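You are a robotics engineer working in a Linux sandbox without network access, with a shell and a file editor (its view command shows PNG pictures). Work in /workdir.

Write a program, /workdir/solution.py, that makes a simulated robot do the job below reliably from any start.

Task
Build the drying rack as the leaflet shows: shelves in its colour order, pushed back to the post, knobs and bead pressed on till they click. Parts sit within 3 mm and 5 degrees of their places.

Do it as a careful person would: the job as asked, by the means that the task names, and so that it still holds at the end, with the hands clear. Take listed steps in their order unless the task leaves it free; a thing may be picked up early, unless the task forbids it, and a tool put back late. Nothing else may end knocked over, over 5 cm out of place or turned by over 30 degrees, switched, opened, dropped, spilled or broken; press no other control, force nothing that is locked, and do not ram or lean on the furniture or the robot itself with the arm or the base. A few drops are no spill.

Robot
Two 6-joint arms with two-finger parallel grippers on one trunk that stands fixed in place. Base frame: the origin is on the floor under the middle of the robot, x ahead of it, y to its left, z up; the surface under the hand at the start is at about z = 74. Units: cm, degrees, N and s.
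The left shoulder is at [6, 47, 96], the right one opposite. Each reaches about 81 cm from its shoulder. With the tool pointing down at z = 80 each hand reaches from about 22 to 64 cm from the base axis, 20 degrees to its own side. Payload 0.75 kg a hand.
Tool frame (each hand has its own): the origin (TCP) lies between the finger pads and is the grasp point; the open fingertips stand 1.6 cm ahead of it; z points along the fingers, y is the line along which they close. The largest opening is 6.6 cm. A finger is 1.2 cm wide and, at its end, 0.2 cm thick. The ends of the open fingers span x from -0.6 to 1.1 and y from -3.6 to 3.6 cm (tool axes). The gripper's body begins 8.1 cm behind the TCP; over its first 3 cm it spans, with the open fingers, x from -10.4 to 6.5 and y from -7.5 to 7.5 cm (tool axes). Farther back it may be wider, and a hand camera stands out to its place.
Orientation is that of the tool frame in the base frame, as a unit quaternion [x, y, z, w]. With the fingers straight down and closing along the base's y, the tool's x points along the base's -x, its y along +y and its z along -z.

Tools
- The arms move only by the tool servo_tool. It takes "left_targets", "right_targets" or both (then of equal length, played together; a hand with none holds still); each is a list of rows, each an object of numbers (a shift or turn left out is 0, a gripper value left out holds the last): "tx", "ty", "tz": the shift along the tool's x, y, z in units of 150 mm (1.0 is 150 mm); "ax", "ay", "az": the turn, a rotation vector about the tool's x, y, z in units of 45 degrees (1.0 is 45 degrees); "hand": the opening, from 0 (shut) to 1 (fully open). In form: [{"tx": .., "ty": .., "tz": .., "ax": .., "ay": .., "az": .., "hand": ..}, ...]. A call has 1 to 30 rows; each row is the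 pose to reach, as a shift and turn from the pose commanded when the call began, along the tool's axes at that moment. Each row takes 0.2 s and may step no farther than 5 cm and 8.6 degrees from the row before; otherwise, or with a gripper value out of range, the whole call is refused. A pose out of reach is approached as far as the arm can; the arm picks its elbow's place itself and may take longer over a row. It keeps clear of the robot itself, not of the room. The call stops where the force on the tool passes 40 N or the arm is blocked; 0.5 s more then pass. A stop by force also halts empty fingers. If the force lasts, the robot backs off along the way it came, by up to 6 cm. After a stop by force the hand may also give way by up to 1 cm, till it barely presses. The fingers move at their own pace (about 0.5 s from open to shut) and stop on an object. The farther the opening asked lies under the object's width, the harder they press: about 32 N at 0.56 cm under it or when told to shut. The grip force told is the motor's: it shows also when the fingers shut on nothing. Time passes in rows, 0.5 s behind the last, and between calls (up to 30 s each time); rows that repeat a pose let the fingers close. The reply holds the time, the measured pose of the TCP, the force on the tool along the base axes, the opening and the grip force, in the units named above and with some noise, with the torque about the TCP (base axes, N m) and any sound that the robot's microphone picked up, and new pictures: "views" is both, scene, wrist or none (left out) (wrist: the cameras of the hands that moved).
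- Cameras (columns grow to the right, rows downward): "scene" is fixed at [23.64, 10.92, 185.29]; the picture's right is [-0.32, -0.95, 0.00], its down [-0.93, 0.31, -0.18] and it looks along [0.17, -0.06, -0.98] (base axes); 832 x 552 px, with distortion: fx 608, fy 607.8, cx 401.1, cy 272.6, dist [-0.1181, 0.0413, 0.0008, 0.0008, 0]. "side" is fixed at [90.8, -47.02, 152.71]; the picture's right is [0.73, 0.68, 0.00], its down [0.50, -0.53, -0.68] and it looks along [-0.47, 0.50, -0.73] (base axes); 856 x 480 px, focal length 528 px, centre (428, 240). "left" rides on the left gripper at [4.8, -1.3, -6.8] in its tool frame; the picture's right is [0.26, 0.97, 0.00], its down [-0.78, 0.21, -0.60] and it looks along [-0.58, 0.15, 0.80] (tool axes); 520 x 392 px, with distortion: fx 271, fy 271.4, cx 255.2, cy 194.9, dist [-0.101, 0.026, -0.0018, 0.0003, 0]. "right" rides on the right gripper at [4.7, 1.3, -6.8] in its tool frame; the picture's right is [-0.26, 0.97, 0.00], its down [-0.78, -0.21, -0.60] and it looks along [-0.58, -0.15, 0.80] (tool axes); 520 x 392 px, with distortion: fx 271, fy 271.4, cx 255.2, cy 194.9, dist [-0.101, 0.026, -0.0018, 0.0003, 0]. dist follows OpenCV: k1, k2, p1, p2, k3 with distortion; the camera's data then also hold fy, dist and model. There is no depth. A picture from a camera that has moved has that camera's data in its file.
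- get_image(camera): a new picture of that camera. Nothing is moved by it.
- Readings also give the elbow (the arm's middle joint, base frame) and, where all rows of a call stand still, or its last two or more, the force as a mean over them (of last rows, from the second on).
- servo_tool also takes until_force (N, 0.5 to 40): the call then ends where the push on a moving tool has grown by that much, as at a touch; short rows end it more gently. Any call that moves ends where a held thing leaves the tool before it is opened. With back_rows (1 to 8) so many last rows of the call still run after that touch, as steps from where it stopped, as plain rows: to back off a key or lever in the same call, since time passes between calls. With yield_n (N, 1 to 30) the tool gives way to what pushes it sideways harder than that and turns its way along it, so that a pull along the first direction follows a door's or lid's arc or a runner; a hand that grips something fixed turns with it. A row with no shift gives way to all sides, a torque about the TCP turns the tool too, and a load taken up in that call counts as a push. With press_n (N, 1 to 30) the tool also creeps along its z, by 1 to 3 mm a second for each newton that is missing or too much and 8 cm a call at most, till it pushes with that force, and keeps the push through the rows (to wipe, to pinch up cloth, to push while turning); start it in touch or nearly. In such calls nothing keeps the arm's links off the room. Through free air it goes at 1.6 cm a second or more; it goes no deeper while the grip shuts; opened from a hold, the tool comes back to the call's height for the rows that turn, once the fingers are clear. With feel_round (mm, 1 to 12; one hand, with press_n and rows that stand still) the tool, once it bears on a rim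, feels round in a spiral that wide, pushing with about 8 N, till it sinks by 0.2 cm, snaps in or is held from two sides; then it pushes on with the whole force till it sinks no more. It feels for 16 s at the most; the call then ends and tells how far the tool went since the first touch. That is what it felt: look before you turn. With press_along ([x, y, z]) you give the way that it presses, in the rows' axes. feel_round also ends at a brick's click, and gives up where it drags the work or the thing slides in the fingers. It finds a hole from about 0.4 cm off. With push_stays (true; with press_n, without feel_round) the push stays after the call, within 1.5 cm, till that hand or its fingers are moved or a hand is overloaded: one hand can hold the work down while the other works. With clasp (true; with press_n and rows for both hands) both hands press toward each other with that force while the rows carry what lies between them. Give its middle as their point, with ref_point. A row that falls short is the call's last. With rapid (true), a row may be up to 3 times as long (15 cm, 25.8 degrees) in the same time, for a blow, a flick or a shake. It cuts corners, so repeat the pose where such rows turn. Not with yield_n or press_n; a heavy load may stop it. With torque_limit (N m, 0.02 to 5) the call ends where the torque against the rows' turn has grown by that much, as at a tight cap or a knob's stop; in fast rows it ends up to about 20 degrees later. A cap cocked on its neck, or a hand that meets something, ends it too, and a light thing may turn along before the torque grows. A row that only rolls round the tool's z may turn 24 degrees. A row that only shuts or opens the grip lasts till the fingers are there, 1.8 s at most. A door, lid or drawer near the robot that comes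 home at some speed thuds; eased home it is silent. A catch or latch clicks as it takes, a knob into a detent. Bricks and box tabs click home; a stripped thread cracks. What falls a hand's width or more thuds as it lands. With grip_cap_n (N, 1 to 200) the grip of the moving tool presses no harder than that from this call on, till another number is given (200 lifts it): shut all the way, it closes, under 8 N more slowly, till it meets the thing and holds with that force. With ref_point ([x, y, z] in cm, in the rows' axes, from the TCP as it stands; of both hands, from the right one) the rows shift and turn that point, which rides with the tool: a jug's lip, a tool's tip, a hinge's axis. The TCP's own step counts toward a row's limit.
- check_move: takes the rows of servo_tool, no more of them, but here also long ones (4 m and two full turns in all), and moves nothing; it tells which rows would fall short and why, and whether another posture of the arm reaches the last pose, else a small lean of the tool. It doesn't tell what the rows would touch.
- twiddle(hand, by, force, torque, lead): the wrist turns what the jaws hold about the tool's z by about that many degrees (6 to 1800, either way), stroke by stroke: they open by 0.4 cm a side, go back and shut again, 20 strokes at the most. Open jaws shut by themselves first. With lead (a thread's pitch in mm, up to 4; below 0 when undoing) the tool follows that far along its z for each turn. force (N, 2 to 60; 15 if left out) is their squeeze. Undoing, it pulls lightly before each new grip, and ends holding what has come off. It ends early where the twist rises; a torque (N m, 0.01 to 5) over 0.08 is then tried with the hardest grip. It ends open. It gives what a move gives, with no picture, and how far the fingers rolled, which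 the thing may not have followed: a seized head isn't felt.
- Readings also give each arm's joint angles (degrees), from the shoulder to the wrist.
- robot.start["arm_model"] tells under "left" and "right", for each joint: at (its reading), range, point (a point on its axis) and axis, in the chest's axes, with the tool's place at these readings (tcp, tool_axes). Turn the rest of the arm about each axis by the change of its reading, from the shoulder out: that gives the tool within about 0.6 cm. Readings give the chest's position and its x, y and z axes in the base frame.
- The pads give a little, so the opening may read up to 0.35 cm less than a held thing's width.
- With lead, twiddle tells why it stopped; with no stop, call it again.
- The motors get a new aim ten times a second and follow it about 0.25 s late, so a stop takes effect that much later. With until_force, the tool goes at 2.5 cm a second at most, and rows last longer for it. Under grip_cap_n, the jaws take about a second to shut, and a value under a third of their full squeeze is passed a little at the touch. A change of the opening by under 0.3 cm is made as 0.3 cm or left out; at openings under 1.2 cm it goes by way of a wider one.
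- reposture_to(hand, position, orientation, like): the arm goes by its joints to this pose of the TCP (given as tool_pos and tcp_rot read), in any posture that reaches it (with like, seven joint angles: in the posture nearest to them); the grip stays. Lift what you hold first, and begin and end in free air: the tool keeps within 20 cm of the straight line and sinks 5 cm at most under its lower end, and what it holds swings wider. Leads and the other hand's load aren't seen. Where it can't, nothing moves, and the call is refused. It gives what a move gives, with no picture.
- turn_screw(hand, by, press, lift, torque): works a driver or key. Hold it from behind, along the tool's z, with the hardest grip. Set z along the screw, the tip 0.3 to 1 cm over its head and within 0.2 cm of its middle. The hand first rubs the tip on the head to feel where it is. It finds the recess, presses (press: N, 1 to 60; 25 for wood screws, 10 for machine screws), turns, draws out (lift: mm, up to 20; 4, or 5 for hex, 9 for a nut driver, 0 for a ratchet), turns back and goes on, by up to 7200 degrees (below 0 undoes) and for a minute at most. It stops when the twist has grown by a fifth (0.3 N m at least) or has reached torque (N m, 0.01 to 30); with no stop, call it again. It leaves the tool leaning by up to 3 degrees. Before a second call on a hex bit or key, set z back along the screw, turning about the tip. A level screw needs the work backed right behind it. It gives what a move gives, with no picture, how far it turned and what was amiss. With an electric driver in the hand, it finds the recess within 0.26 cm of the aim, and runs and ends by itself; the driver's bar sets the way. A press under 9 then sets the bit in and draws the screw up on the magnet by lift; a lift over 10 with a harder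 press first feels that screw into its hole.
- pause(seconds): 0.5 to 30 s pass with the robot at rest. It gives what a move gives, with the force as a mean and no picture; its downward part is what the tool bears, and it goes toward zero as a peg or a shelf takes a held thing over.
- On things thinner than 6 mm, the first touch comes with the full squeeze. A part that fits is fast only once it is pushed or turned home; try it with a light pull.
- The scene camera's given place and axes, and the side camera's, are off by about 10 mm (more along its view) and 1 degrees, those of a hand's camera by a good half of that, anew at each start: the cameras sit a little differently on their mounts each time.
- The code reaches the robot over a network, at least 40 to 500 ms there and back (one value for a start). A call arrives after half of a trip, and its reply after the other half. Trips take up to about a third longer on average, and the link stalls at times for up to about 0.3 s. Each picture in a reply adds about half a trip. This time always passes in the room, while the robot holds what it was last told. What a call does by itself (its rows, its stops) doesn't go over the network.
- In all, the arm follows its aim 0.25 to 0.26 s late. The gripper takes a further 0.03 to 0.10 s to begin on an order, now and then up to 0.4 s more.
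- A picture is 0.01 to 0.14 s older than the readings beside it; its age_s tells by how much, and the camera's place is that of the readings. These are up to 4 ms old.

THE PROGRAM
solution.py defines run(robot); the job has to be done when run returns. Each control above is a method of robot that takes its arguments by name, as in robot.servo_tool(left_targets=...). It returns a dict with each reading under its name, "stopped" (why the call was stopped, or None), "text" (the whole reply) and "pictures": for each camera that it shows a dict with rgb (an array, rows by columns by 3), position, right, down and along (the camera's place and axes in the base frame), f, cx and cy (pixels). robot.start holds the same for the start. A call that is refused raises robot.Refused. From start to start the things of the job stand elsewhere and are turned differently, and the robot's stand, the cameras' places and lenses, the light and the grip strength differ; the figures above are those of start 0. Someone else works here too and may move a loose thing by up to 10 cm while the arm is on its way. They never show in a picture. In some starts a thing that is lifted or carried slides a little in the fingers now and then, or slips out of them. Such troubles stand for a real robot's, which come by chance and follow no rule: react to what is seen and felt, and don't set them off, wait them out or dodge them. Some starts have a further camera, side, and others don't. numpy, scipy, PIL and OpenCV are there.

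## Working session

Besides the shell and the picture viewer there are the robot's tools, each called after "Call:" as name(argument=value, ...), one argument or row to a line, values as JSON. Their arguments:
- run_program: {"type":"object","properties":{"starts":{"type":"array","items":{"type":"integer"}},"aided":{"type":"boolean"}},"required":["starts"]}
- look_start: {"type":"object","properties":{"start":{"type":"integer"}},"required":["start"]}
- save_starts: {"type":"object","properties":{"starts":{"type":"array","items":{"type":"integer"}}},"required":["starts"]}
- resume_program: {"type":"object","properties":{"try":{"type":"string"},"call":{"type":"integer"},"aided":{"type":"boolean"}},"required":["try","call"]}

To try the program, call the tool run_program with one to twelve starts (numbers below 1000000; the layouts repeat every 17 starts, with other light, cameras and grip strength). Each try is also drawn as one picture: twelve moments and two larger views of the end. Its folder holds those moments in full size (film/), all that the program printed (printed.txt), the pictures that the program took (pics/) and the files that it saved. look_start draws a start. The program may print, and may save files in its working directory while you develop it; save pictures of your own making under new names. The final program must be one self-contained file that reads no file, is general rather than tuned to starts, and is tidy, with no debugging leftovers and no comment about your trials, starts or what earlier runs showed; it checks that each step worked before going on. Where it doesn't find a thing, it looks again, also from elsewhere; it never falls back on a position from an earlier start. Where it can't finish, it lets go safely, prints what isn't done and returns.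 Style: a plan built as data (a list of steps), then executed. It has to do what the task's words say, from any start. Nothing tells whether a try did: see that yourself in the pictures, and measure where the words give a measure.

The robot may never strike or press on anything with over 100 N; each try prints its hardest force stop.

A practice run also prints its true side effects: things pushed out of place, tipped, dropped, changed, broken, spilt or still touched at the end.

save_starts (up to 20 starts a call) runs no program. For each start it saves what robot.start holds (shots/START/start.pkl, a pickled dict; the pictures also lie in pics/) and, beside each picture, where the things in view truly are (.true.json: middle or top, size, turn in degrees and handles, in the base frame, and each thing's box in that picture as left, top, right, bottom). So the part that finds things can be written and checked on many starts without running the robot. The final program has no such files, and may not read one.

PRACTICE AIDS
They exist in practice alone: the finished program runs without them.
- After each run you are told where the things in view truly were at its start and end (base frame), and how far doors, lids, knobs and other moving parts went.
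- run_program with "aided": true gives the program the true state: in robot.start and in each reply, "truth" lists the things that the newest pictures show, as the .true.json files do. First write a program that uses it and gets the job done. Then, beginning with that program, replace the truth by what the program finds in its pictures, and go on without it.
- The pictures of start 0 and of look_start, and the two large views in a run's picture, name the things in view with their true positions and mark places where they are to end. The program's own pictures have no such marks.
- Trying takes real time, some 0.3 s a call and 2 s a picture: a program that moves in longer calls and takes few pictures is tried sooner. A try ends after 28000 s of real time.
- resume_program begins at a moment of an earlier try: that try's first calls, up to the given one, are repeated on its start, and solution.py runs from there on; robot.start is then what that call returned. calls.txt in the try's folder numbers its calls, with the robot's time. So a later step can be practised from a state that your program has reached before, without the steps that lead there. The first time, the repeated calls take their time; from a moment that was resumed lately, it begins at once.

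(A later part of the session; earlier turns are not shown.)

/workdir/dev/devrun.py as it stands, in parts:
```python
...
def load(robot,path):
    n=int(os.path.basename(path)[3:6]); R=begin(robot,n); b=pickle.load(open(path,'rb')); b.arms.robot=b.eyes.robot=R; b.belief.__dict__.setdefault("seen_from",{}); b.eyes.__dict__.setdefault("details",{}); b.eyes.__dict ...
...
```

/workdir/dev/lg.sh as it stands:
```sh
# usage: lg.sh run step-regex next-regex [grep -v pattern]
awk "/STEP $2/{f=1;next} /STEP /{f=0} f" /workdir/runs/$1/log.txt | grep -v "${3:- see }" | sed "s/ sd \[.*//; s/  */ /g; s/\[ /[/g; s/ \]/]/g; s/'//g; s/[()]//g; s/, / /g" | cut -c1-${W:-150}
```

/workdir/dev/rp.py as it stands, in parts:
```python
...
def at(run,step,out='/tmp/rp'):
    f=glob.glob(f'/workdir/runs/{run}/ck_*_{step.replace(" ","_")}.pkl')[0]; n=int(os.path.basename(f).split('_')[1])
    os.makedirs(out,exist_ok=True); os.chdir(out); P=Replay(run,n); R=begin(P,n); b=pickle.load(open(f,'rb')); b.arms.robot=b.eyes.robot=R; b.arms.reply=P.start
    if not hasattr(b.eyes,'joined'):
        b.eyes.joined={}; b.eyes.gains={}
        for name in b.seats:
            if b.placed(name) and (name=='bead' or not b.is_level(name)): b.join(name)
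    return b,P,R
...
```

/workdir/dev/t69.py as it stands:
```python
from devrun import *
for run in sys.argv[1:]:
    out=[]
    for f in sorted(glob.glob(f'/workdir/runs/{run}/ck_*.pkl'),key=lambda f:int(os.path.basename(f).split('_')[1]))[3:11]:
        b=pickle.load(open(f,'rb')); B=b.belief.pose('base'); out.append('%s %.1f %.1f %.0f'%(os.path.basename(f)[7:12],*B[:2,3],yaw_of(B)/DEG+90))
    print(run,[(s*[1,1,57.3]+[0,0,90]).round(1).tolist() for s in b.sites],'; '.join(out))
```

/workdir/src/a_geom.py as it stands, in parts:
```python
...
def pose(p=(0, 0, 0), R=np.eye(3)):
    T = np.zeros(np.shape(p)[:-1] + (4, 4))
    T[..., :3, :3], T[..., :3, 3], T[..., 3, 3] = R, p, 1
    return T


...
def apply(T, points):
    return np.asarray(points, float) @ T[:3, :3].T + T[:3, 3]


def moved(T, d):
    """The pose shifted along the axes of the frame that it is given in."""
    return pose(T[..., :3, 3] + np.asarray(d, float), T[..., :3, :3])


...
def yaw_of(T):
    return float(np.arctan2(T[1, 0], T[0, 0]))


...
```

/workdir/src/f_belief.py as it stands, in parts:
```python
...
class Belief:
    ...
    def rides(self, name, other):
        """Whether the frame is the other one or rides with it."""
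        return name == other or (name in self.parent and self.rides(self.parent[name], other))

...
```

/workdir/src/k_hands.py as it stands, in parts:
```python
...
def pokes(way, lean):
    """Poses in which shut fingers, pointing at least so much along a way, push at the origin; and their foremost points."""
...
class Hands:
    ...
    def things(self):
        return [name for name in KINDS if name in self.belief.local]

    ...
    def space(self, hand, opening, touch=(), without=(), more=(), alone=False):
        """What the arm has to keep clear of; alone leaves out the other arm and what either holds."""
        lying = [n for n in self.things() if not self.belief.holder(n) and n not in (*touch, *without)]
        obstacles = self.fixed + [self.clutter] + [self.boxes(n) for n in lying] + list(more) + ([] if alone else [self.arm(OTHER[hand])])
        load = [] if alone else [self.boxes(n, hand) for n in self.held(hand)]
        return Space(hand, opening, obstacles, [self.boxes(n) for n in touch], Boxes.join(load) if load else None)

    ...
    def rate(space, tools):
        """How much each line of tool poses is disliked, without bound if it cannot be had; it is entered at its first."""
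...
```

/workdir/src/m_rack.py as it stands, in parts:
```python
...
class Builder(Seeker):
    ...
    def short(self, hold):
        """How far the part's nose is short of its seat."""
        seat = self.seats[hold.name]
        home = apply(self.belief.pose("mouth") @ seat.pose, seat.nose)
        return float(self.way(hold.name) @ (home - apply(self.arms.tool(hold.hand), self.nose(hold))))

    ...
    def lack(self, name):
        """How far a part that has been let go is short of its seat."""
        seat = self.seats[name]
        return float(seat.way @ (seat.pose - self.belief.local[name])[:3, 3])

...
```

```bash
cd /workdir/dev; cat > t75.py <<'E'
from rp import *
run,step=sys.argv[1:3]
b,P,R=at(run,step)
s=[s for s in PLAN if short(s)==step][0]
try: s.action(b,*s.arguments)
except Exception as e: print(repr(e))
b.arms.robot=b.eyes.robot=None; b.arms.reply=None; pickle.dump(b,open('/tmp/st_%s.pkl'%run,'wb'))
n='blue shelf'; way=b.way(n); p=apply(b.belief.pose(n),b.seats[n].tail); print('tail',p,'lack',b.lack(n),'base',b.belief.pose('base')[:3,3],yaw_of(b.belief.pose('base'))/DEG+90,b.sites)
for lean in (0.4,0.3,0.2,0.05):
  tools,tips=pokes(way,lean)
  for d in (2.5,1.5,1.0):
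    L=np.stack([moved(tools,p-way*k) for k in (d,0)],1)
    print(lean,d,[round(b.rate(b.space(h,0,[o for o in b.things() if b.belief.rides(o,n)],alone=True),L).min(),1) for h in SIDE],end=' | ')
  print()
E
python t75.py 041_start79 "blue knob" & python t75.py 041_start85 "blue knob"; wait; sed -n 1,200p ../src/g_space.py | grep -n "PLATFORM\|FURNITURE\|SAFE_GAP" ; python t69.py 041_start79 041_start85 041_start77 041_start86 | cut -c1-330
```

```text
Trouble('no hand can push the blue shelf')
tail [33.56  5.76 77.33] lack 0.1561416216475775 base [44.73  4.91 75.98] -3.182480877209798 (array([41.  ,  4.5 , -1.57]), array([45.  ,  4.5 , -1.57]))
0.4 2.5 [np.float64(inf), np.float64(inf)] | 0.4 1.5 [np.float64(1.0), np.float64(1.0)] | 0.4 1.0 [np.float64(0.3), np.float64(0.3)] | 
0.3 2.5 [np.float64(0.2), np.float64(0.2)] | 0.3 1.5 [np.float64(0.2), np.float64(0.2)] | 0.3 1.0 [np.float64(0.2), np.float64(0.2)] | 
0.2 2.5 [np.float64(0.2), np.float64(0.2)] | 0.2 1.5 [np.float64(0.2), np.float64(0.2)] | 0.2 1.0 [np.float64(0.2), np.float64(0.2)] | 
0.05 2.5 [np.float64(0.0), np.float64(0.2)] | 0.05 1.5 [np.float64(0.0), np.float64(0.2)] | 0.05 1.0 [np.float64(0.0), np.float64(0.2)] | 
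Trouble('no hand can push the blue shelf')
tail [32.72  0.82 77.47] lack 0.5488126496642665 base [44.03  3.31 76.01] 13.935028554501685 (array([41.04,  2.44, -1.43]), array([45.  ,  3.  , -1.43]))
0.4 2.5 [np.float64(inf), np.float64(inf)] | 0.4 1.5 [np.float64(1.7), np.float64(1.9)] | 0.4 1.0 [np.float64(0.7), np.float64(0.9)] | 
0.3 2.5 [np.float64(0.2), np.float64(0.2)] | 0.3 1.5 [np.float64(0.0), np.float64(0.0)] | 0.3 1.0 [np.float64(0.0), np.float64(0.0)] | 
0.2 2.5 [np.float64(0.2), np.float64(0.2)] | 0.2 1.5 [np.float64(0.0), np.float64(0.0)] | 0.2 1.0 [np.float64(0.0), np.float64(0.0)] | 
0.05 2.5 [np.float64(0.0), np.float64(0.0)] | 0.05 1.5 [np.float64(0.0), np.float64(0.0)] | 0.05 1.0 [np.float64(0.0), np.float64(0.0)] | 
3:PLATFORM = 83.6
4:FURNITURE = Boxes.join([Boxes.of((18, 110, -90, 90, 60, TABLE)),
5:                        Boxes.of((-40, 18, -75, 75, 60, PLATFORM), margin=1.3),
9:SAFE_GAP = 2.0
71:        for least, gain, more in ((SAFE_GAP, 0.12, 0), (SAFE_GAP, 0.12, 25), (1.4, 0.05, 25), (0.8, 0, 40)):
041_start79 [[41.0, 4.5, -0.0], [45.0, 4.5, -0.0]] left_ 41.1 4.6 -3; right 41.6 4.9 -4; post. 41.7 5.0 -4; push. 41.6 5.0 -4; yoke. 44.7 4.9 -3; rod.p 44.7 4.9 -3; bead. 44.6 4.9 -3; blue_ 44.7 4.9 -3
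041_start85 [[41.0, 2.4, 8.0], [45.0, 3.0, 8.0]] left_ 41.3 2.7 10; right 41.3 2.7 10; post. 41.3 2.7 10; push. 41.3 2.7 10; yoke. 44.0 3.6 12; rod.p 44.0 3.6 13; bead. 43.9 3.6 13; blue_ 43.9 3.6 13
041_start77 [[39.6, -1.0, 8.0], [46.5, 0.0, 8.0]] left_ 40.2 -0.7 11; right 40.1 -0.9 11; post. 40.2 -0.9 11; push. 40.2 -0.8 11; yoke. 45.5 0.7 9; rod.p 45.5 0.7 9; bead. 45.5 0.7 9
041_start86 [[41.0, 4.5, -0.0], [45.0, 4.5, -0.0]] left_ 41.3 4.4 -0; right 41.2 4.3 -0; post. 41.2 4.4 -0; push. 41.2 4.5 -0; yoke. 44.6 4.4 -1; rod.p 44.6 4.4 -1; bead. 44.5 4.4 -1; blue_ 44.6 4.3 -1
```

```bash
cd /workdir; W=125 bash dev/lg.sh 041_start77 base XXX | sed -n 1,45p; python - <<'E'
import pickle
for c in pickle.load(open('runs/041_start77/calls.pkl','rb')):
    if 30<c[0]<44 and 'time' in c[3]: print(c[0],[k[0] for k in c[2]],c[3]['left_tool_pos'],c[3]['left_contact_force'],c[3]['left_grip_width'])
E
```

```text
 10 27.3 note site cost 16.3 nearer 7 []
 10 27.3 note site [39.57 -0.97 -1.43]
 10 27.3 note drag left 21/21 cost 0.11
 12 61.0 see left base sup 0.85 n 378 far 14 sur 5 [0.08 0.38 0.03 -0.29 -0.71 -0.33]
 18 69.0 miss take [0.03 -0.07 0.12]
 19 70.1 note grip base 2.19 for 2.22 force 26.0
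 22 76.4 see left base sup 0.80 n 165 far 9 sur 7 [0.09 -0.97 -1.46 -1.47 11. -8.]
 27 82.8 see left base sup 0.82 n 391 far 13 sur 3 [-0.37 -0.15 0.01 -0.06 -0.36 -0.21]
 27 82.8 note drag left 4/4 cost 0.00
 29 88.2 see left base sup 0.91 n 279 far 13 sur 0 [-0.03 -0.05 -0.06 0.09 -0.06 -0.]
 34 95.4 miss take [0.07 -0.05 0.13]
 35 96.5 note grip base 2.19 for 2.22 force 25.7
 38 99.6 see left base sup 0.86 n 204 far 9 sur 4 [-0.07 0.64 0.35 0.24 2.52 -4.55]
 40 102.1 ! servo_tool stopped in row 1 left hand: the force on the tool passed its limit at 40 N the readings are from after
 43 105.2 see left base sup 0.88 n 298 far 12 sur 1 [0.21 0. 0.03 0.09 -0.13 0.17]
 43 105.2 note drag left 2/2 cost 0.00
 45 107.2 see left base sup 0.88 n 293 far 12 sur 0 [0.01 -0.01 -0. 0.1 -0.03 0.05]
 50 114.2 miss take [0.38 -0.19 0.56]
 53 118.0 note grip base 2.19 for 2.22 force 26.2
 56 121.1 see left base sup 0.86 n 193 far 9 sur 1 [-0.05 0.23 0.09 0.1 0.69 -1.37]
 61 127.4 see left base sup 0.88 n 286 far 13 sur 0 [-0.06 0.01 0.04 0.03 -0.09 0.08]
31 ['l'] [37.32, 7.1, 78.71] [-1.6, 2.8, 2.3] 2.78
32 ['l'] [37.27, 7.15, 78.62] [2.3, -3.7, 1.8] 2.78
33 ['l'] [37.39, 7.09, 78.59] [-1.2, 1.4, 2.1] 2.78
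34 ['l'] [37.39, 7.11, 76.92] [-0.1, 0.4, 2.1] 2.78
35 ['l'] [37.39, 7.1, 76.92] [-5.1, 4.3, 4.6] 2.19
36 ['l'] [37.64, 6.88, 76.86] [-5.4, 9.8, 2.1] 2.3
37 ['l'] [37.69, 6.78, 76.87] [0.7, 1.3, -0.7] 2.29
39 ['l'] [37.73, 6.81, 76.86] [4.9, -7.8, -1.7] 2.19
40 ['l'] [37.72, 6.83, 76.88] [0.1, 0.3, 0.6] 2.78
41 ['l'] [37.42, 7.26, 79.35] [-0.3, 0.9, -4.6] 3.09
42 ['l'] [37.37, 7.22, 79.54] [-1.0, 0.3, -4.6] 6.59
```

```bash
cd /workdir; python - <<'E'
import pickle,numpy as np
np.set_printoptions(precision=2,suppress=True,linewidth=200)
for c in pickle.load(open('runs/043_start75/calls.pkl','rb')):
    if 160<c[0]<173 and 'time' in c[3]:
        r=c[2]['left_targets'][-1]; print(c[0],c[3]['left_tool_pos'],c[3]['left_contact_force'],c[3]['left_joint angles'],np.array([r['tx'],r['ty'],r['tz']])*15)
E
sed -n '/^def strain/,/^def [a-z]/p' src/a_geom.py src/g_space.py; grep -n "UPPER\|FORE\|^JOINT\|ELBOW" src/a_geom.py | head -20
```

```text
162 [45.19, -0.06, 91.32] [12.7, -13.6, 0.9] [48.0, 54.9, 0.0, 30.3, 6.8, 85.2, -42.4] [-0.21 -0.21  0.29]
165 [45.16, -0.07, 90.24] [13.0, -13.3, 1.7] [48.1, 54.9, 0.0, 32.4, 6.6, 83.3, -42.4] [ 0.28 -0.1   1.42]
168 [45.24, 0.26, 89.59] [-0.9, 1.0, -2.6] [47.9, 54.6, 0.0, 34.1, 6.4, 82.5, -42.9] [ 0.41 -0.12  0.72]
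171 [45.31, -0.25, 90.31] [10.0, -10.5, 7.5] [48.5, 56.4, 0.0, 29.2, 5.4, 85.0, -42.4] [-0.11  0.11  0.58]
172 [45.19, -0.01, 90.19] [10.4, -12.3, 4.8] [48.4, 58.3, 0.0, 25.6, 5.3, 88.3, -41.9] [ 0.22  0.07 -0.62]
def strain(q):
    """How awkward postures are: nearly stretched, near a limit or with the wrist nearly straight."""
    slack = np.minimum(q - POSTURE_LOW, POSTURE_HIGH - q) / (np.array([20, 12, 34, 60, 25, 15]) * DEG)
    return np.maximum(1 - slack, 0) ** 2 @ [1, 1, 7, 1, 2, 1.5] + 0.15 * q[..., 3] ** 2


def arm_boxes(hand, q, opening):
113:UPPER_ARM = np.array([6.0, 0.0, 30.0])
114:FOREARM = 30.0
116:JOINT_LOW = np.array([-175, -104, 2, -175, -105, -175]) * DEG
117:JOINT_HIGH = np.array([175, 70, 178, 175, 126, 175]) * DEG
129:    elbow = shoulder(hand) + R1 @ UPPER_ARM
131:    wrist = elbow + R2[..., 2] * FOREARM
152:    upper, bend = norm(UPPER_ARM), math.atan2(UPPER_ARM[0], UPPER_ARM[2])
153:    c = (x * x + y * y + z * z - upper * upper - FOREARM ** 2) / (2 * upper * FOREARM)
156:    lift = np.arctan2(np.hypot(x, y), z) - np.arctan2(FOREARM * np.sin(knee), upper + FOREARM * c)
```

```bash
cd /workdir; for r in 041_start82 041_start76 041_start86 040_start74 040_start80; do echo $r; grep " STEP \|seat .*shelf\|seat rod\|miss poke" runs/$r/log.txt | sed -n '/STEP blue shelf/,$p' | awk '/STEP/{printf "\n  %s %s:", substr($4,1,3), substr($5,1,2)} /seat/{s=$0; sub(/.*\[ */,"",s); split(s,a,/ +/); printf " %s%s", substr($4,1,1), ($4=="rod"?a[1]:a[2])} /poke/{s=$0; sub(/.*\[ */,"",s); split(s,a,/ +/); printf " (P%s)", a[1]}' | tr '\n' ' ' | cut -c1-900; echo; done; W=120 bash dev/lg.sh 041_start82 check XXX | tail -18
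```

```text
041_start82
   blu sh: b0.11   blu kn: b-0.51 (P-0.04) b0.17   gre sh: g-0.07   gre kn: g-0.23 (P0.05) g0.09   yel sh: y-0.02   yel kn: y0.08   red sh: r0.03   red kn: r-0.15 (P0.06) r0.05   che : b0.1 g0.19 y0.16 r0.04 r-0.15   end :

041_start76
   blu sh: b-0.06   blu kn: b0.06   gre sh: g0.02   gre kn: g-0.31 (P-0.06) g-0.41 (P0.15) g-0.11   yel sh: y-0.22   yel kn: y0.4   red sh: r-0.03   red kn: r0.14 (P0.09) r-0.33 (P-0.01) r0.13   che : b0.09 g0.01 y0.5 r0.11 r-0.17 (P-0.09) r-0.06 b0.08 g0.01 y0.22 r0.1 r-0.06 b0.07 g0. y0.08 r0.1 r-0.09   end :

041_start86
   blu sh: b0.02   blu kn: b0.08 (P-0.08) b-0.04   gre sh: g0.09   gre kn: g0.2   yel sh: y-0.07   yel kn: y-0.03   red sh: r0.07   red kn: r0.01 (P-0.04) r-0.51 (P0.06) r0.29   che : b-0.13 g0.27 y-0.05 r-0.05 r-0.26 (P-0.15) r-0.09 b-0.12 g0.29 y-0.04 r-0.05 r-0.04 b-0.12 g0.29 y-0.03 r-0.06 r-0.04 b-0.13 g0.06 y-0.03 r-0.05 r-0.04   end :

040_start74
   blu sh: b0.07   blu kn: b-0.58 (P0.06) b-0.91 (P0.08) b0.07   gre sh: g-0.05   gre kn: g0.2   yel sh: y-0.14   yel kn: y0.05 (P-0.07) y-0.14   red sh: r0.13   red kn: r0.33 (P-0.03) r0.33   che : r-0.35 b0.09 g0.25 y-0.2 r-0.19 (P0.1) r-0.17 (P-0.14) r-0.12 g0.12 (P0.03) y0.03 (P0.18) r0.01   end :

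040_start80
   blu sh: b0.09   blu kn: b0.01 (P0.01) b0.09   gre sh: g0.25   gre kn: g0.31   yel sh: y0.04   yel kn: y-0.01   red sh: r0.   red kn: r0.14 (P0.07) r-0.24 (P0.03) r0.09   che : r-0.27 b-0.12 g0.31 y0.24 r0.09 (P-0.1) r-0.09 g0.02 y0.17   end :

 690 1049.0 see right base sup 0.63 n 328 far 24 sur 0 [-0.01 0. 0.03 -0.03 -0.1 0.03]
 690 1049.0 see right green shelf sup 0.45 n 188 far 27 sur 0 [0. 0. -0.01 -0.02 0.12 -0.06]
 690 1049.0 seat green shelf [-0.06 0.19 -0.04 -0.09 -0.09 -0.45]
 691 1049.0 see left base sup 0.64 n 304 far 24 sur 0 [-0.01 -0. 0.01 0.01 -0.06 -0.03]
 691 1049.0 see left yellow shelf sup 0.70 n 237 far 26 sur 1 [0.01 0.07 0.05 0.3 -0.21 -0.25]
 692 1049.0 see right base sup 0.62 n 328 far 24 sur 0 [-0.01 0. 0.03 -0.02 -0.12 0.02]
 692 1049.0 see right yellow shelf sup 0.56 n 249 far 25 sur 2 [0.05 0.01 -0.03 0.42 0.39 0.21]
 692 1049.0 seat yellow shelf [0.1 0.16 -0.04 -0.04 -0.12 -0.14]
 693 1049.0 see left base sup 0.64 n 301 far 24 sur 0 [-0.01 -0. 0.01 0. -0.05 0.01]
 693 1049.0 see left red shelf sup 0.70 n 258 far 25 sur 1 [0.04 -0.04 -0.01 0.2 0.56 0.08]
 694 1049.0 see right base sup 0.62 n 327 far 24 sur 0 [-0.02 0.01 0.04 -0.06 -0.09 0.02]
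 694 1049.0 see right red shelf sup 0.66 n 433 far 26 sur 1 [-0. -0.02 0. -0.11 -0.51 0.01]
 694 1049.0 seat red shelf [-0.02 0.04 -0.04 -0.01 -0.14 0.95]
 695 1049.0 see left yoke sup 0.76 n 159 far 25 sur 1 [-0.03 -0.02 0.02 -0.15 -0.08 0.2]
 695 1049.0 see left rod sup 0.84 n 86 far 24 sur 1 [0.05 0. -0.07 -0.28 -0.35 -0.42]
 696 1049.0 see right yoke sup 0.74 n 176 far 25 sur 1 [-0.03 0.05 0.04 -0.03 -0.01 -0.12]
 696 1049.0 see right rod sup 0.81 n 98 far 25 sur 1 [-0.01 -0.07 0.02 1.37 0.14 0.71]
 696 1049.0 seat rod [-0.15 -0.07 -0.07 -0.02 -0.04 0.52]
```

```bash
cd /workdir; wc -l src/*.py; cat src/k_hands.py
```

```text
     9 src/_head.py
   180 src/a_geom.py
   220 src/b_shape.py
    57 src/c_hand.py
   241 src/d_view.py
   178 src/e_parts.py
   155 src/f_belief.py
   125 src/g_space.py
   211 src/h_arms.py
   134 src/i_eyes.py
   154 src/j_find.py
   431 src/k_hands.py
   238 src/l_seek.py
   750 src/m_rack.py
   115 src/n_job.py
  3198 total
# ------------------------------------------------------- taking and carrying

REST = np.array([30, -18, 112, 0, 80, 0]) * DEG
ASIDE = np.array([88, -16, 112, 0, 80, 0]) * DEG
HOVER = 5.5
SPARE = 1.3
LIFT = 3.0
AWKWARD = 5.0
UNSEEN = Boxes.of((26, 60, -80, 80, TABLE, 96), (60, 100, -45, 45, TABLE, 101))
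FLAT = spread((50, 50, 0.03), (0.1, 0.1, 500))


@dataclass
class Hold:
    """How a thing is taken: by which hand and grip, turned how where it lies and where it goes."""
    name: str
    hand: str
    grip: Grip
    take: np.ndarray
    put: np.ndarray
    origin: np.ndarray = None


def backed(T, cm):
    return T @ shift(z=-cm)


def lifted(T):
    return [T, moved(T, EZ * LIFT)]


def pecks(radius):
    """Where to try an opening: at its middle, then round about."""
    return np.array([(0, 0)] * 2 + [radius * heading(k * 0.8 * np.pi + 9 * radius)[:2] for k in range(5)])


def pokes(way, lean):
    """Poses in which shut fingers, pointing at least so much along a way, push at the origin; and their foremost points."""
    tools = np.array([frame((0, 0, 0), math.sin(tilt) * heading(swing) - math.cos(tilt) * EZ, flip * heading(swing + np.pi / 2))
                      for tilt in np.r_[0:20:5, 20:61:10] * DEG for swing in np.arange(24) * 15 * DEG for flip in (1, -1)])
    tools = tools[(tools[:, :3, 2] @ way > lean) & (np.abs(tools[:, :3, 1] @ way) < 0.4)]
    tips = FINGERTIP + np.outer(np.clip(1.5 * tools[:, :3, 0] @ way, -0.49, 0.49), EX)
    tools[:, :3, 3] = -np.einsum("nij,nj->ni", tools[:, :3, :3], tips)
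    return tools, tips


class Hands:
    """Moves that any step needs: getting about, looking, taking and letting go."""

    def __init__(self, robot):
        self.belief = Belief()
        self.arms = Arms(robot, self.belief)
        self.eyes = Eyes(robot, self.belief, self.arms)
        self.fixed, self.clutter, self.reserved = [FURNITURE, UNSEEN], Boxes.of(), Boxes.of()
        self.holds, self.latest, self.failed = {}, None, []

    def things(self):
        return [name for name in KINDS if name in self.belief.local]

    def boxes(self, name, origin=None):
        return KINDS[name].boxes.at(self.belief.pose(name, origin))

    def held(self, hand):
        return [name for name in self.things() if self.belief.holder(name) == hand]

    def arm(self, hand):
        return Boxes.join([arm_boxes(hand, self.arms.posture(hand), self.arms.opening[hand])]
                          + [self.boxes(name) for name in self.held(hand)])

    def space(self, hand, opening, touch=(), without=(), more=(), alone=False):
        """What the arm has to keep clear of; alone leaves out the other arm and what either holds."""
        lying = [n for n in self.things() if not self.belief.holder(n) and n not in (*touch, *without)]
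        obstacles = self.fixed + [self.clutter] + [self.boxes(n) for n in lying] + list(more) + ([] if alone else [self.arm(OTHER[hand])])
        load = [] if alone else [self.boxes(n, hand) for n in self.held(hand)]
        return Space(hand, opening, obstacles, [self.boxes(n) for n in touch], Boxes.join(load) if load else None)

    def go(self, hand, q, opening=None):
        """Take the arm to a posture along a clear route."""
        if q is None:
            raise Trouble("out of the %s arm's reach" % hand)
        start = self.arms.posture(hand)
        if joint_way(start, q) < 0.5 and opening is None:
            return
        width = max(self.arms.opening[hand], opening or 0)

        def plan():
            apart = arm_boxes(hand, q, width).room(self.arm(OTHER[hand])).min() > 0.8
            return self.space(hand, width).route(start, q) if apart else None

        route = plan()
        if route is None and not self.held(OTHER[hand]) and not self.resting(OTHER[hand]):
            self.rest(OTHER[hand])
            route = plan()
        if route is None:
            raise NoWay("no clear way for the %s arm" % hand)
        self.arms.follow(hand, route, opening, 0.8 if self.held(hand) else 1.2)

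    def travel(self, hand, goal, opening=None):
        self.go(hand, posture(hand, goal), opening)

    def rest(self, hand, where=REST):
        self.go(hand, where * [-SIDE[hand], 1, 1, 1, 1, 1])

    def resting(self, hand):
        return any(joint_way(self.arms.posture(hand), q * [-SIDE[hand], 1, 1, 1, 1, 1]) < 4 for q in (REST, ASIDE))

    def sweep(self, hand, poses, opening):
        """The room that an arm takes up at some tool poses."""
        postures = [posture(hand, T) for T in poses]
        return Boxes.join([arm_boxes(hand, q, opening) for q in postures if q is not None])

    def make_way(self, hand, poses):
        """Put the other arm to rest if it stands where this one is to work."""
        if not self.held(OTHER[hand]) and self.arm(OTHER[hand]).room(self.sweep(hand, poses, OPEN)).min() < 2.5:
            self.rest(OTHER[hand])

    def viewpoints(self, hand, points, far, way=None, avoid=(), screens=(), shun=()):
        """Postures from which the hand's camera sees the points, the best first.

        The first points count most; way is the wanted line of sight, and the longer, the more it is wanted.
        The camera is rather not near the places in shun.
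        """
        points = np.reshape(points, (-1, 3))
        middle, mount = points.mean(0), self.belief.local[hand + " camera"]
        outward = math.atan2(*(middle - shoulder(hand))[1::-1])
        sight = mount[:3, :3] @ unit([0, -0.3, 1])
        leans = [(0, 0), (20, 180)] + [(tilt, swing) for tilt in (20, 40, 60) for swing in (-50, -25, 0, 25, 50)]
        tilt, swing, roll, cm = np.array([(*lean, roll, cm) for lean in leans for roll in range(0, 360, 20)
                                          for cm in (far, far * 1.25, far * 1.55)]).T
        R = about(2, outward + swing * DEG) @ about(1, np.pi - tilt * DEG) @ about(2, roll * DEG)
        found, good = postures_for(hand, pose(middle - R @ mount[:3, 3] - R @ sight * cm[:, None], R))
        costs = 0.5 * strain(found) + joint_way(self.arms.posture(hand), found) / 60 + (cm / far - 1) * 1.5
        costs += 0 if way is None else 6 * (norm(way) - R @ sight @ way)
        costs += sum(3 * np.exp(-np.sum((R @ sight - unit(middle - place)) ** 2, 1) / 0.2) for place in shun)
        found, costs = found[good], costs[good]
        if not len(found):
            return []
        room = self.space(hand, OPEN, more=avoid).room(found)
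        blocks = Boxes.join([self.boxes(n) for n in self.things() if n not in BOARDS
                             and self.belief.holder(n) is None] + list(screens))
        good = []
        for cost, q, left in zip(costs, found, room):
            if left >= SAFE_GAP:
                T = forward(hand, q)
                eye = apply(T, mount[:3, 3])
                near = points + unit(eye - points) * 0.6
                hidden = Boxes.join([blocks, finger_boxes(OPEN - 1).at(T), finger_boxes(OPEN).at(T)]).hides(eye, near, -0.05)
                seen = apply(inv(T @ mount), points)
                hidden |= (np.abs(seen[:, :2]) > seen[:, 2:] * [0.85, 0.66]).any(1)
                lost = np.average(hidden, weights=1 / (1.0 + np.arange(len(points))))
                if lost < 0.6:
                    good.append((cost + 8 * lost, q))
        return [q for _, q in sorted(good, key=lambda item: item[0])]

    def watch(self, hand, *wishes):
        """Take an empty hand's camera to one of its viewpoints; False if there is no such place."""
        for q in [] if self.held(hand) else self.viewpoints(hand, *wishes)[:2]:
            try:
                self.go(hand, q, OPEN)
                return True
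            except NoWay:
                continue
        return False

    @staticmethod
    def rate(space, tools):
        """How much each line of tool poses is disliked, without bound if it cannot be had; it is entered at its first."""
        _, across, down = np.moveaxis(tools[..., 0, 2, :3], -1, 0)
        postures, good = line_postures(space.hand, np.concatenate([backed(tools[..., :1, :, :], HOVER * 0.8), tools], -3))
        strains = strain(postures)
        costs = strains[..., 1] + 0.4 * strains.max(-1) + 6 * np.abs(across)
        good = good[..., -1] & (np.abs(across) < 0.5) & (down < -0.4)
        if good.any():
            rooms = space.rooms(postures[good].reshape(-1, 6)).reshape(3, good.sum(), -1).min(2)
            fingers, body = rooms[0], rooms[1:].min(0)
            costs[good] += 2 * np.maximum(0.1 - fingers, 0) + 12 * np.maximum(-fingers, 0) + 1.2 * np.maximum(1.6 - body, 0) ** 2
            good[good] = (fingers > -0.35) & (body > 0)
        return np.where(good, costs, np.inf)

    def options(self, name, path, hands=tuple(SIDE), more=(), without=()):
        """The ways to hold a thing at path[0] and along the other poses: cost and turn by hand and grip."""
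        kind, found = KINDS[name], {}
        opening = min(OPEN, max(grip.width for grip in kind.grips) + SPARE)
        tools = np.array(path) @ (np.array(kind.turns) @ np.array([[grip.tool] for grip in kind.grips]))[:, :, None]
        for hand in hands:
            space = self.space(hand, opening, without=[name, *without], more=more, alone=True)
            space.all = Boxes.join([space.all, kind.boxes.at(path[0])])
            for number, costs in enumerate(self.rate(space, tools)):
                if np.isfinite(costs.min()):
                    grip = kind.grips[number]
                    shun = sum(1.0 + 1.5 * (hold.grip is grip) for hold in self.failed if (hold.name, hold.hand) == (name, hand))
                    found[hand, number] = costs.min() + grip.cost / 2 + shun / 2, kind.turns[costs.argmin()]
        return found

    def ground(self, points):
        """The height of the table or board under each point."""
        on = [(np.abs(apply(inv(self.belief.pose(n)), points)[..., :2]) < BOARD_HALF).all(-1)
              for n in BOARDS if n in self.belief.local]
        return TABLE + BOARD * np.any(on, axis=0)

    def spots(self, name):
        """Poses in which the thing can be set down, clear of all else and near to either hand."""
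        kind, found = KINDS[name], []
        others = Boxes.join([self.boxes(n)[int(n in BOARDS):].columns(1.2 * self.belief.rides(n, "base"))
                             for n in self.things() if not self.belief.rides(n, name)] + [self.clutter, self.reserved])
        grid = np.array([(x, y, 0) for x in np.arange(30, 58, 2.0) for y in np.arange(-50, 51, 2.0)])
        outline = kind.shape.corners - kind.shape.centre
        for rest in kind.rests:
            spins = len(kind.turns) > 4 and abs(rest[2, 2]) > 0.9
            for R in [turn(EZ, a * DEG) @ rest for a in range(0, 1 if spins else 360, 45)]:
                under = self.ground(grid[:, None] + (outline + unit(outline) * 0.8) @ R[:3, :3].T)
                middle = apply(R, kind.shape.centre) * [1, 1, 0]
                poses = np.array([moved(R, p - middle + EZ * z) for p, z in zip(grid, under[:, 0])])
                room = kind.boxes.at(poses).room(others).reshape(len(poses), -1).min(1)
                costs = np.linalg.norm(grid - [[(40, 16, 0)], [(40, -16, 0)], [(34, 0, 0)]], axis=2) - 6 * room
                costs[:, (room < 0.8) | (np.ptp(under, axis=1) > 0)] = np.inf
                found += [poses[index] for index in set(costs.argmin(1)) if np.isfinite(costs.min())]
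        return found

    def choose(self, name, path, hands=tuple(SIDE), more=()):
        """How to take a thing toward path[0], and where to set it down on the way if one hold will not do."""
        corners = apply(self.belief.pose(name), KINDS[name].shape.corners)
        places = [moved(self.belief.pose(name), EZ * np.clip(np.max(self.ground(corners) - corners[:, 2]), 0, BOARD)), None]
        options = [self.options(name, lifted(places[0])), self.options(name, path, hands, more)]

        def best(i, j):
            return min([(options[i][key][0] + options[j][key][0], key) for key in options[i] if key in options[j]],
                       default=(np.inf, None))

        if best(0, 1)[0] > AWKWARD and options[0] and options[1]:
            places += self.spots(name)
            options += [self.options(name, lifted(T)) for T in places[2:]]
        stops = shortest_path([[best(i, j)[0] + AWKWARD * 0.7 for j in range(len(places))] for i in range(len(places))])
        if stops is None:
            raise Missing(name, "cannot be taken to its place as it lies")
        hand, number = key = best(0, stops[1])[1]
        take, put = options[0][key][1], options[stops[1]][key][1]
        trace("note", "choice %s %s cost %.1f grip %d stops %d" % (name, hand, best(0, stops[1])[0], number, len(stops)))
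        return Hold(name, hand, KINDS[name].grips[number], take, put @ inv(take)), places[stops[1]]

    def pinch(self, hold):
        """Bring the fingers to a thing, by sight, and shut them on it."""
        name, hand, arms, width = hold.name, hold.hand, self.arms, hold.grip.width

        def goal():
            return self.belief.pose(name) @ hold.take @ hold.grip.tool

        self.make_way(hand, [goal(), backed(goal(), HOVER)])
        for _ in range(3):
            before = goal()
            self.travel(hand, backed(before, HOVER * 0.8), OPEN)
            if not self.eyes.look(hand, name):
                raise Missing(name)
            if gap(before, goal())[0] < 1.2 and gap(before, goal())[1] < 10 * DEG:
                break
        arms.line(hand, backed(goal(), 3.0), 0.9, min(OPEN, width + self.spare(name)))
        arms.line(hand, backed(goal(), 1.7), 0.7, point=FINGERTIP)
        arms.settle(hand, backed(goal(), 1.6), FINGERTIP, goal()[:3, 2], 0.1)
        arms.line(hand, goal(), 0.6, free=False, point=FINGERTIP)
        trace("miss", "take", arms.miss(hand, goal(), FINGERTIP))
        if 0.35 < norm(arms.miss(hand, goal(), FINGERTIP)) < 0.8:
            arms.line(hand, goal(), 0.3, free=False, point=FINGERTIP)
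        if norm(arms.miss(hand, goal(), FINGERTIP)) > 0.45:
            arms.line(hand, backed(goal(), HOVER * 0.8), free=False)
            self.belief.loosen(name, SHIFTED / 4)
            raise Trouble("the fingers did not get down to the " + name)
        arms.settle(hand, goal(), FINGERTIP, goal()[:3, 2], 0.12, 1)
        found = arms.grip(hand, 0)
        trace("note", "grip %s %.2f for %.2f, force %s" % (name, found, width, arms.reply[hand + "_gripper_force"]))
        if not width - 0.6 < found < width + 0.3:
            arms.grip(hand, width + self.spare(name))
            arms.line(hand, backed(arms.tool(hand), HOVER * 0.8))
            self.belief.loosen(name, SHIFTED)
            raise Trouble("the fingers did not shut on the %s as they should" % name)

    def take(self, hold):
        """Pinch a thing; from now on it rides with the hand."""
        name, self.latest = hold.name, hold
        self.pinch(hold)
        self.holds[name] = hold
        hold.origin = None if self.belief.parent[name] else self.belief.pose(name)
        self.belief.attach(name, hold.hand)
        self.belief.loosen(name, self.eyes.in_fingers(name, spread((0.03, 0.1, 0.03), (1.0, 0.7, 1.0))))
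        self.centre_in_fingers(name, inv(hold.take @ hold.grip.tool))

    @staticmethod
    def spare(name):
        return 0.55 if name == "base" else SPARE

    def centre_in_fingers(self, name, planned):
        """Shut fingers have the thing midway between them, with its faces along theirs."""
        belief = self.belief
        now = belief.local[name]
        rows = lever(FINGERTIP - now[:3, 3])
        d = rows @ offset(now, planned)
        information = np.diag([0, 1 / 0.03 ** 2, 0, 1 / (0.8 * DEG) ** 2, 0, 1 / (0.8 * DEG) ** 2])
        belief.learn(belief.parent[name], name, rows.T @ information @ rows, rows.T @ information @ d)

    def lift(self, hold):
        """Raise a thing clear of where it lay, and see how it sits in the fingers."""
        height = self.belief.pose(hold.name)[2, 3] + LIFT
        for _ in range(3):
            rise = height - self.belief.pose(hold.name)[2, 3]
            if rise < 0.6:
                break
            self.arms.line(hold.hand, moved(self.arms.tool(hold.hand), EZ * rise), 0.8, free=False)
            self.eyes.look(hold.hand, hold.name)

    def set_down(self, hold, place):
        """Put a held thing down on the table or a board, or into its socket."""
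        hand = hold.hand

        def goal(high):
            return moved(place @ hold.put @ inv(self.belief.local[hold.name]), EZ * high)

        self.make_way(hand, [goal(0), goal(LIFT)])
        self.travel(hand, goal(LIFT))
        socket = SOCKETS.get(hold.name, 0.0) * (place[2, 2] > 0.9)
        for aside in np.r_[pecks(0.15), pecks(0.3)]:
            self.eyes.look(hand, hold.name)
            self.arms.line(hand, moved(goal(socket + 0.8), [*aside, 0]), 0.8)
            self.arms.line(hand, moved(goal(max(socket - 0.6, -0.15)), [*aside, 0]), 0.3, free=False)
            if not socket or self.arms.tool(hand)[2, 3] < goal(socket - 0.3)[2, 3]:
                break
            self.arms.line(hand, goal(LIFT), 0.8, free=False)
        if socket:
            self.arms.line(hand, moved(self.arms.tool(hand), EZ * (goal(0) - self.arms.tool(hand))[2, 3]), 0.3, free=False)
        self.let_go(hold)
        self.belief.loosen(hold.name, spread(0.3, 5))
        self.belief.assume(None, hold.name, place @ hold.put, FLAT)
        self.arms.grip(hand, OPEN)
        if not self.eyes.look(hand, hold.name):
            raise Missing(hold.name)

    def move_away(self, name):
        """Lay a thing on a free spot near by."""
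        T = self.belief.pose(name)
        taking = self.options(name, lifted(T))
        ways = [(taking[key][0] + cost + gap(T, spot)[0] / 10, key, put, spot) for spot in self.spots(name)
                for key, (cost, put) in self.options(name, lifted(spot)).items() if key in taking]
        if not ways:
            raise Missing(name, "cannot be moved out of the way")
        _, (hand, number), put, spot = min(ways, key=lambda way: way[0])
        take = taking[hand, number][1]
        hold = Hold(name, hand, KINDS[name].grips[number], take, put @ inv(take))
        self.take(hold)
        self.lift(hold)
        self.set_down(hold, spot)

    def suit(self, hold, path, more=()):
        """Turn a held thing, as it truly sits in the fingers, the best way for a path; False if no way will do."""
        turns = np.array(KINDS[hold.name].turns)
        space = self.space(hold.hand, hold.grip.width + SPARE, more=more, alone=True)
        costs = self.rate(space, np.array(path) @ (turns @ inv(self.belief.local[hold.name]))[:, None])
        hold.put = turns[costs.argmin()]
        return np.isfinite(costs.min())

    def put_aside(self, hold):
        """Put a held thing back where it was or into its holder, or else where there is room for it."""
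        name = hold.name
        home = self.belief.pose(HOLDERS[name][0]) @ HOLDERS[name][1] if name in HOLDERS else None
        for place in (hold.origin, home, *self.spots(name)):
            if place is not None and self.suit(hold, lifted(place)):
                return self.set_down(hold, place)
        self.rest(hold.hand)
        poses = moved(self.arms.tool(hold.hand), -np.outer(np.arange(0, 30, 0.3), EZ))
        postures, good = line_postures(hold.hand, poses)
        clear = np.logical_and.accumulate(good & (self.space(hold.hand, hold.grip.width).room(postures) > 0))
        self.arms.line(hold.hand, poses[max(clear.sum() - 1, 0)], 0.8, free=False)
        self.let_go(hold)
        raise Missing(name, "was put down as it hung")

    def touch(self, name, point, way, hands=tuple(SIDE), more=(), depth=0.0, lean=0.4):
        """Bring shut fingers along a way to a point of a thing, and so far on; tell the hand and its foremost point."""
        tools, tips = pokes(way, lean)

        def lines(shorts):
            return np.stack([moved(tools, apply(self.belief.pose(name), point) - way * d) for d in shorts], 1)

        riders = [other for other in self.things() if self.belief.rides(other, name)]
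        costs = {hand: self.rate(self.space(hand, 0, riders, more=more, alone=True), lines([2.5, 0]))
                 + 0.05 * joint_way(self.arms.posture(hand), postures_for(hand, lines([0])[:, 0])[0])
                 + 2 * (1 - tools[:, :3, 2] @ way) for hand in hands if not self.held(hand)}
        hand = min(costs, key=lambda key: costs[key].min(), default=None)
        if not hand or not np.isfinite(costs[hand].min()):
            raise Trouble("no hand can push the " + name)
        best = costs[hand].argmin()
        start = lines([2.5])[best, 0]
        if len(hands) > 1:
            self.make_way(hand, [start, backed(start, HOVER)])
        self.travel(hand, backed(start, 1.5), OPEN)
        if not self.eyes.look(hand, name):
            raise Missing(name)
        self.arms.grip(hand, 0)
        start, near, end = lines([2.0, 0.7, -depth])[best]
        self.arms.line(hand, start, 0.8)
        self.arms.line(hand, near, 0.6, point=tips[best])
        self.arms.settle(hand, near, tips[best], way, 0.15, 1)
        self.arms.line(hand, end, 0.25, free=False, point=tips[best])
        trace("miss", "poke", self.arms.miss(hand, end, tips[best]))
        return hand, tips[best]

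    def draw_back(self, hand, way):
        """Take shut fingers away from what they have pushed along a way, and open them."""
        self.arms.line(hand, backed(moved(self.arms.tool(hand), -way * 2.2), 2.0), 0.8, free=False)
        self.arms.grip(hand, OPEN)

    def let_go(self, hold, parent=None):
        """Leave a held thing where it is."""
        del self.holds[hold.name]
        self.belief.attach(hold.name, parent)
        self.belief.loosen(hold.name, spread(0.08, 1.0))
        self.withdraw(hold)

    def withdraw(self, hold):
        """Open the fingers and draw them back."""
        hand = hold.hand
        self.arms.grip(hand, min(OPEN, hold.grip.width + self.spare(hold.name)))
        self.arms.line(hand, backed(self.arms.tool(hand), HOVER * 0.75), 1.0, free=False)


class NoWay(Trouble):
    """An arm cannot get to where it is wanted."""


class Missing(Trouble):
    """A thing is not where it was thought to be."""

    def __init__(self, name, how="is not where it was"):
        super().__init__("the %s %s" % (name, how))
        self.name = name
```

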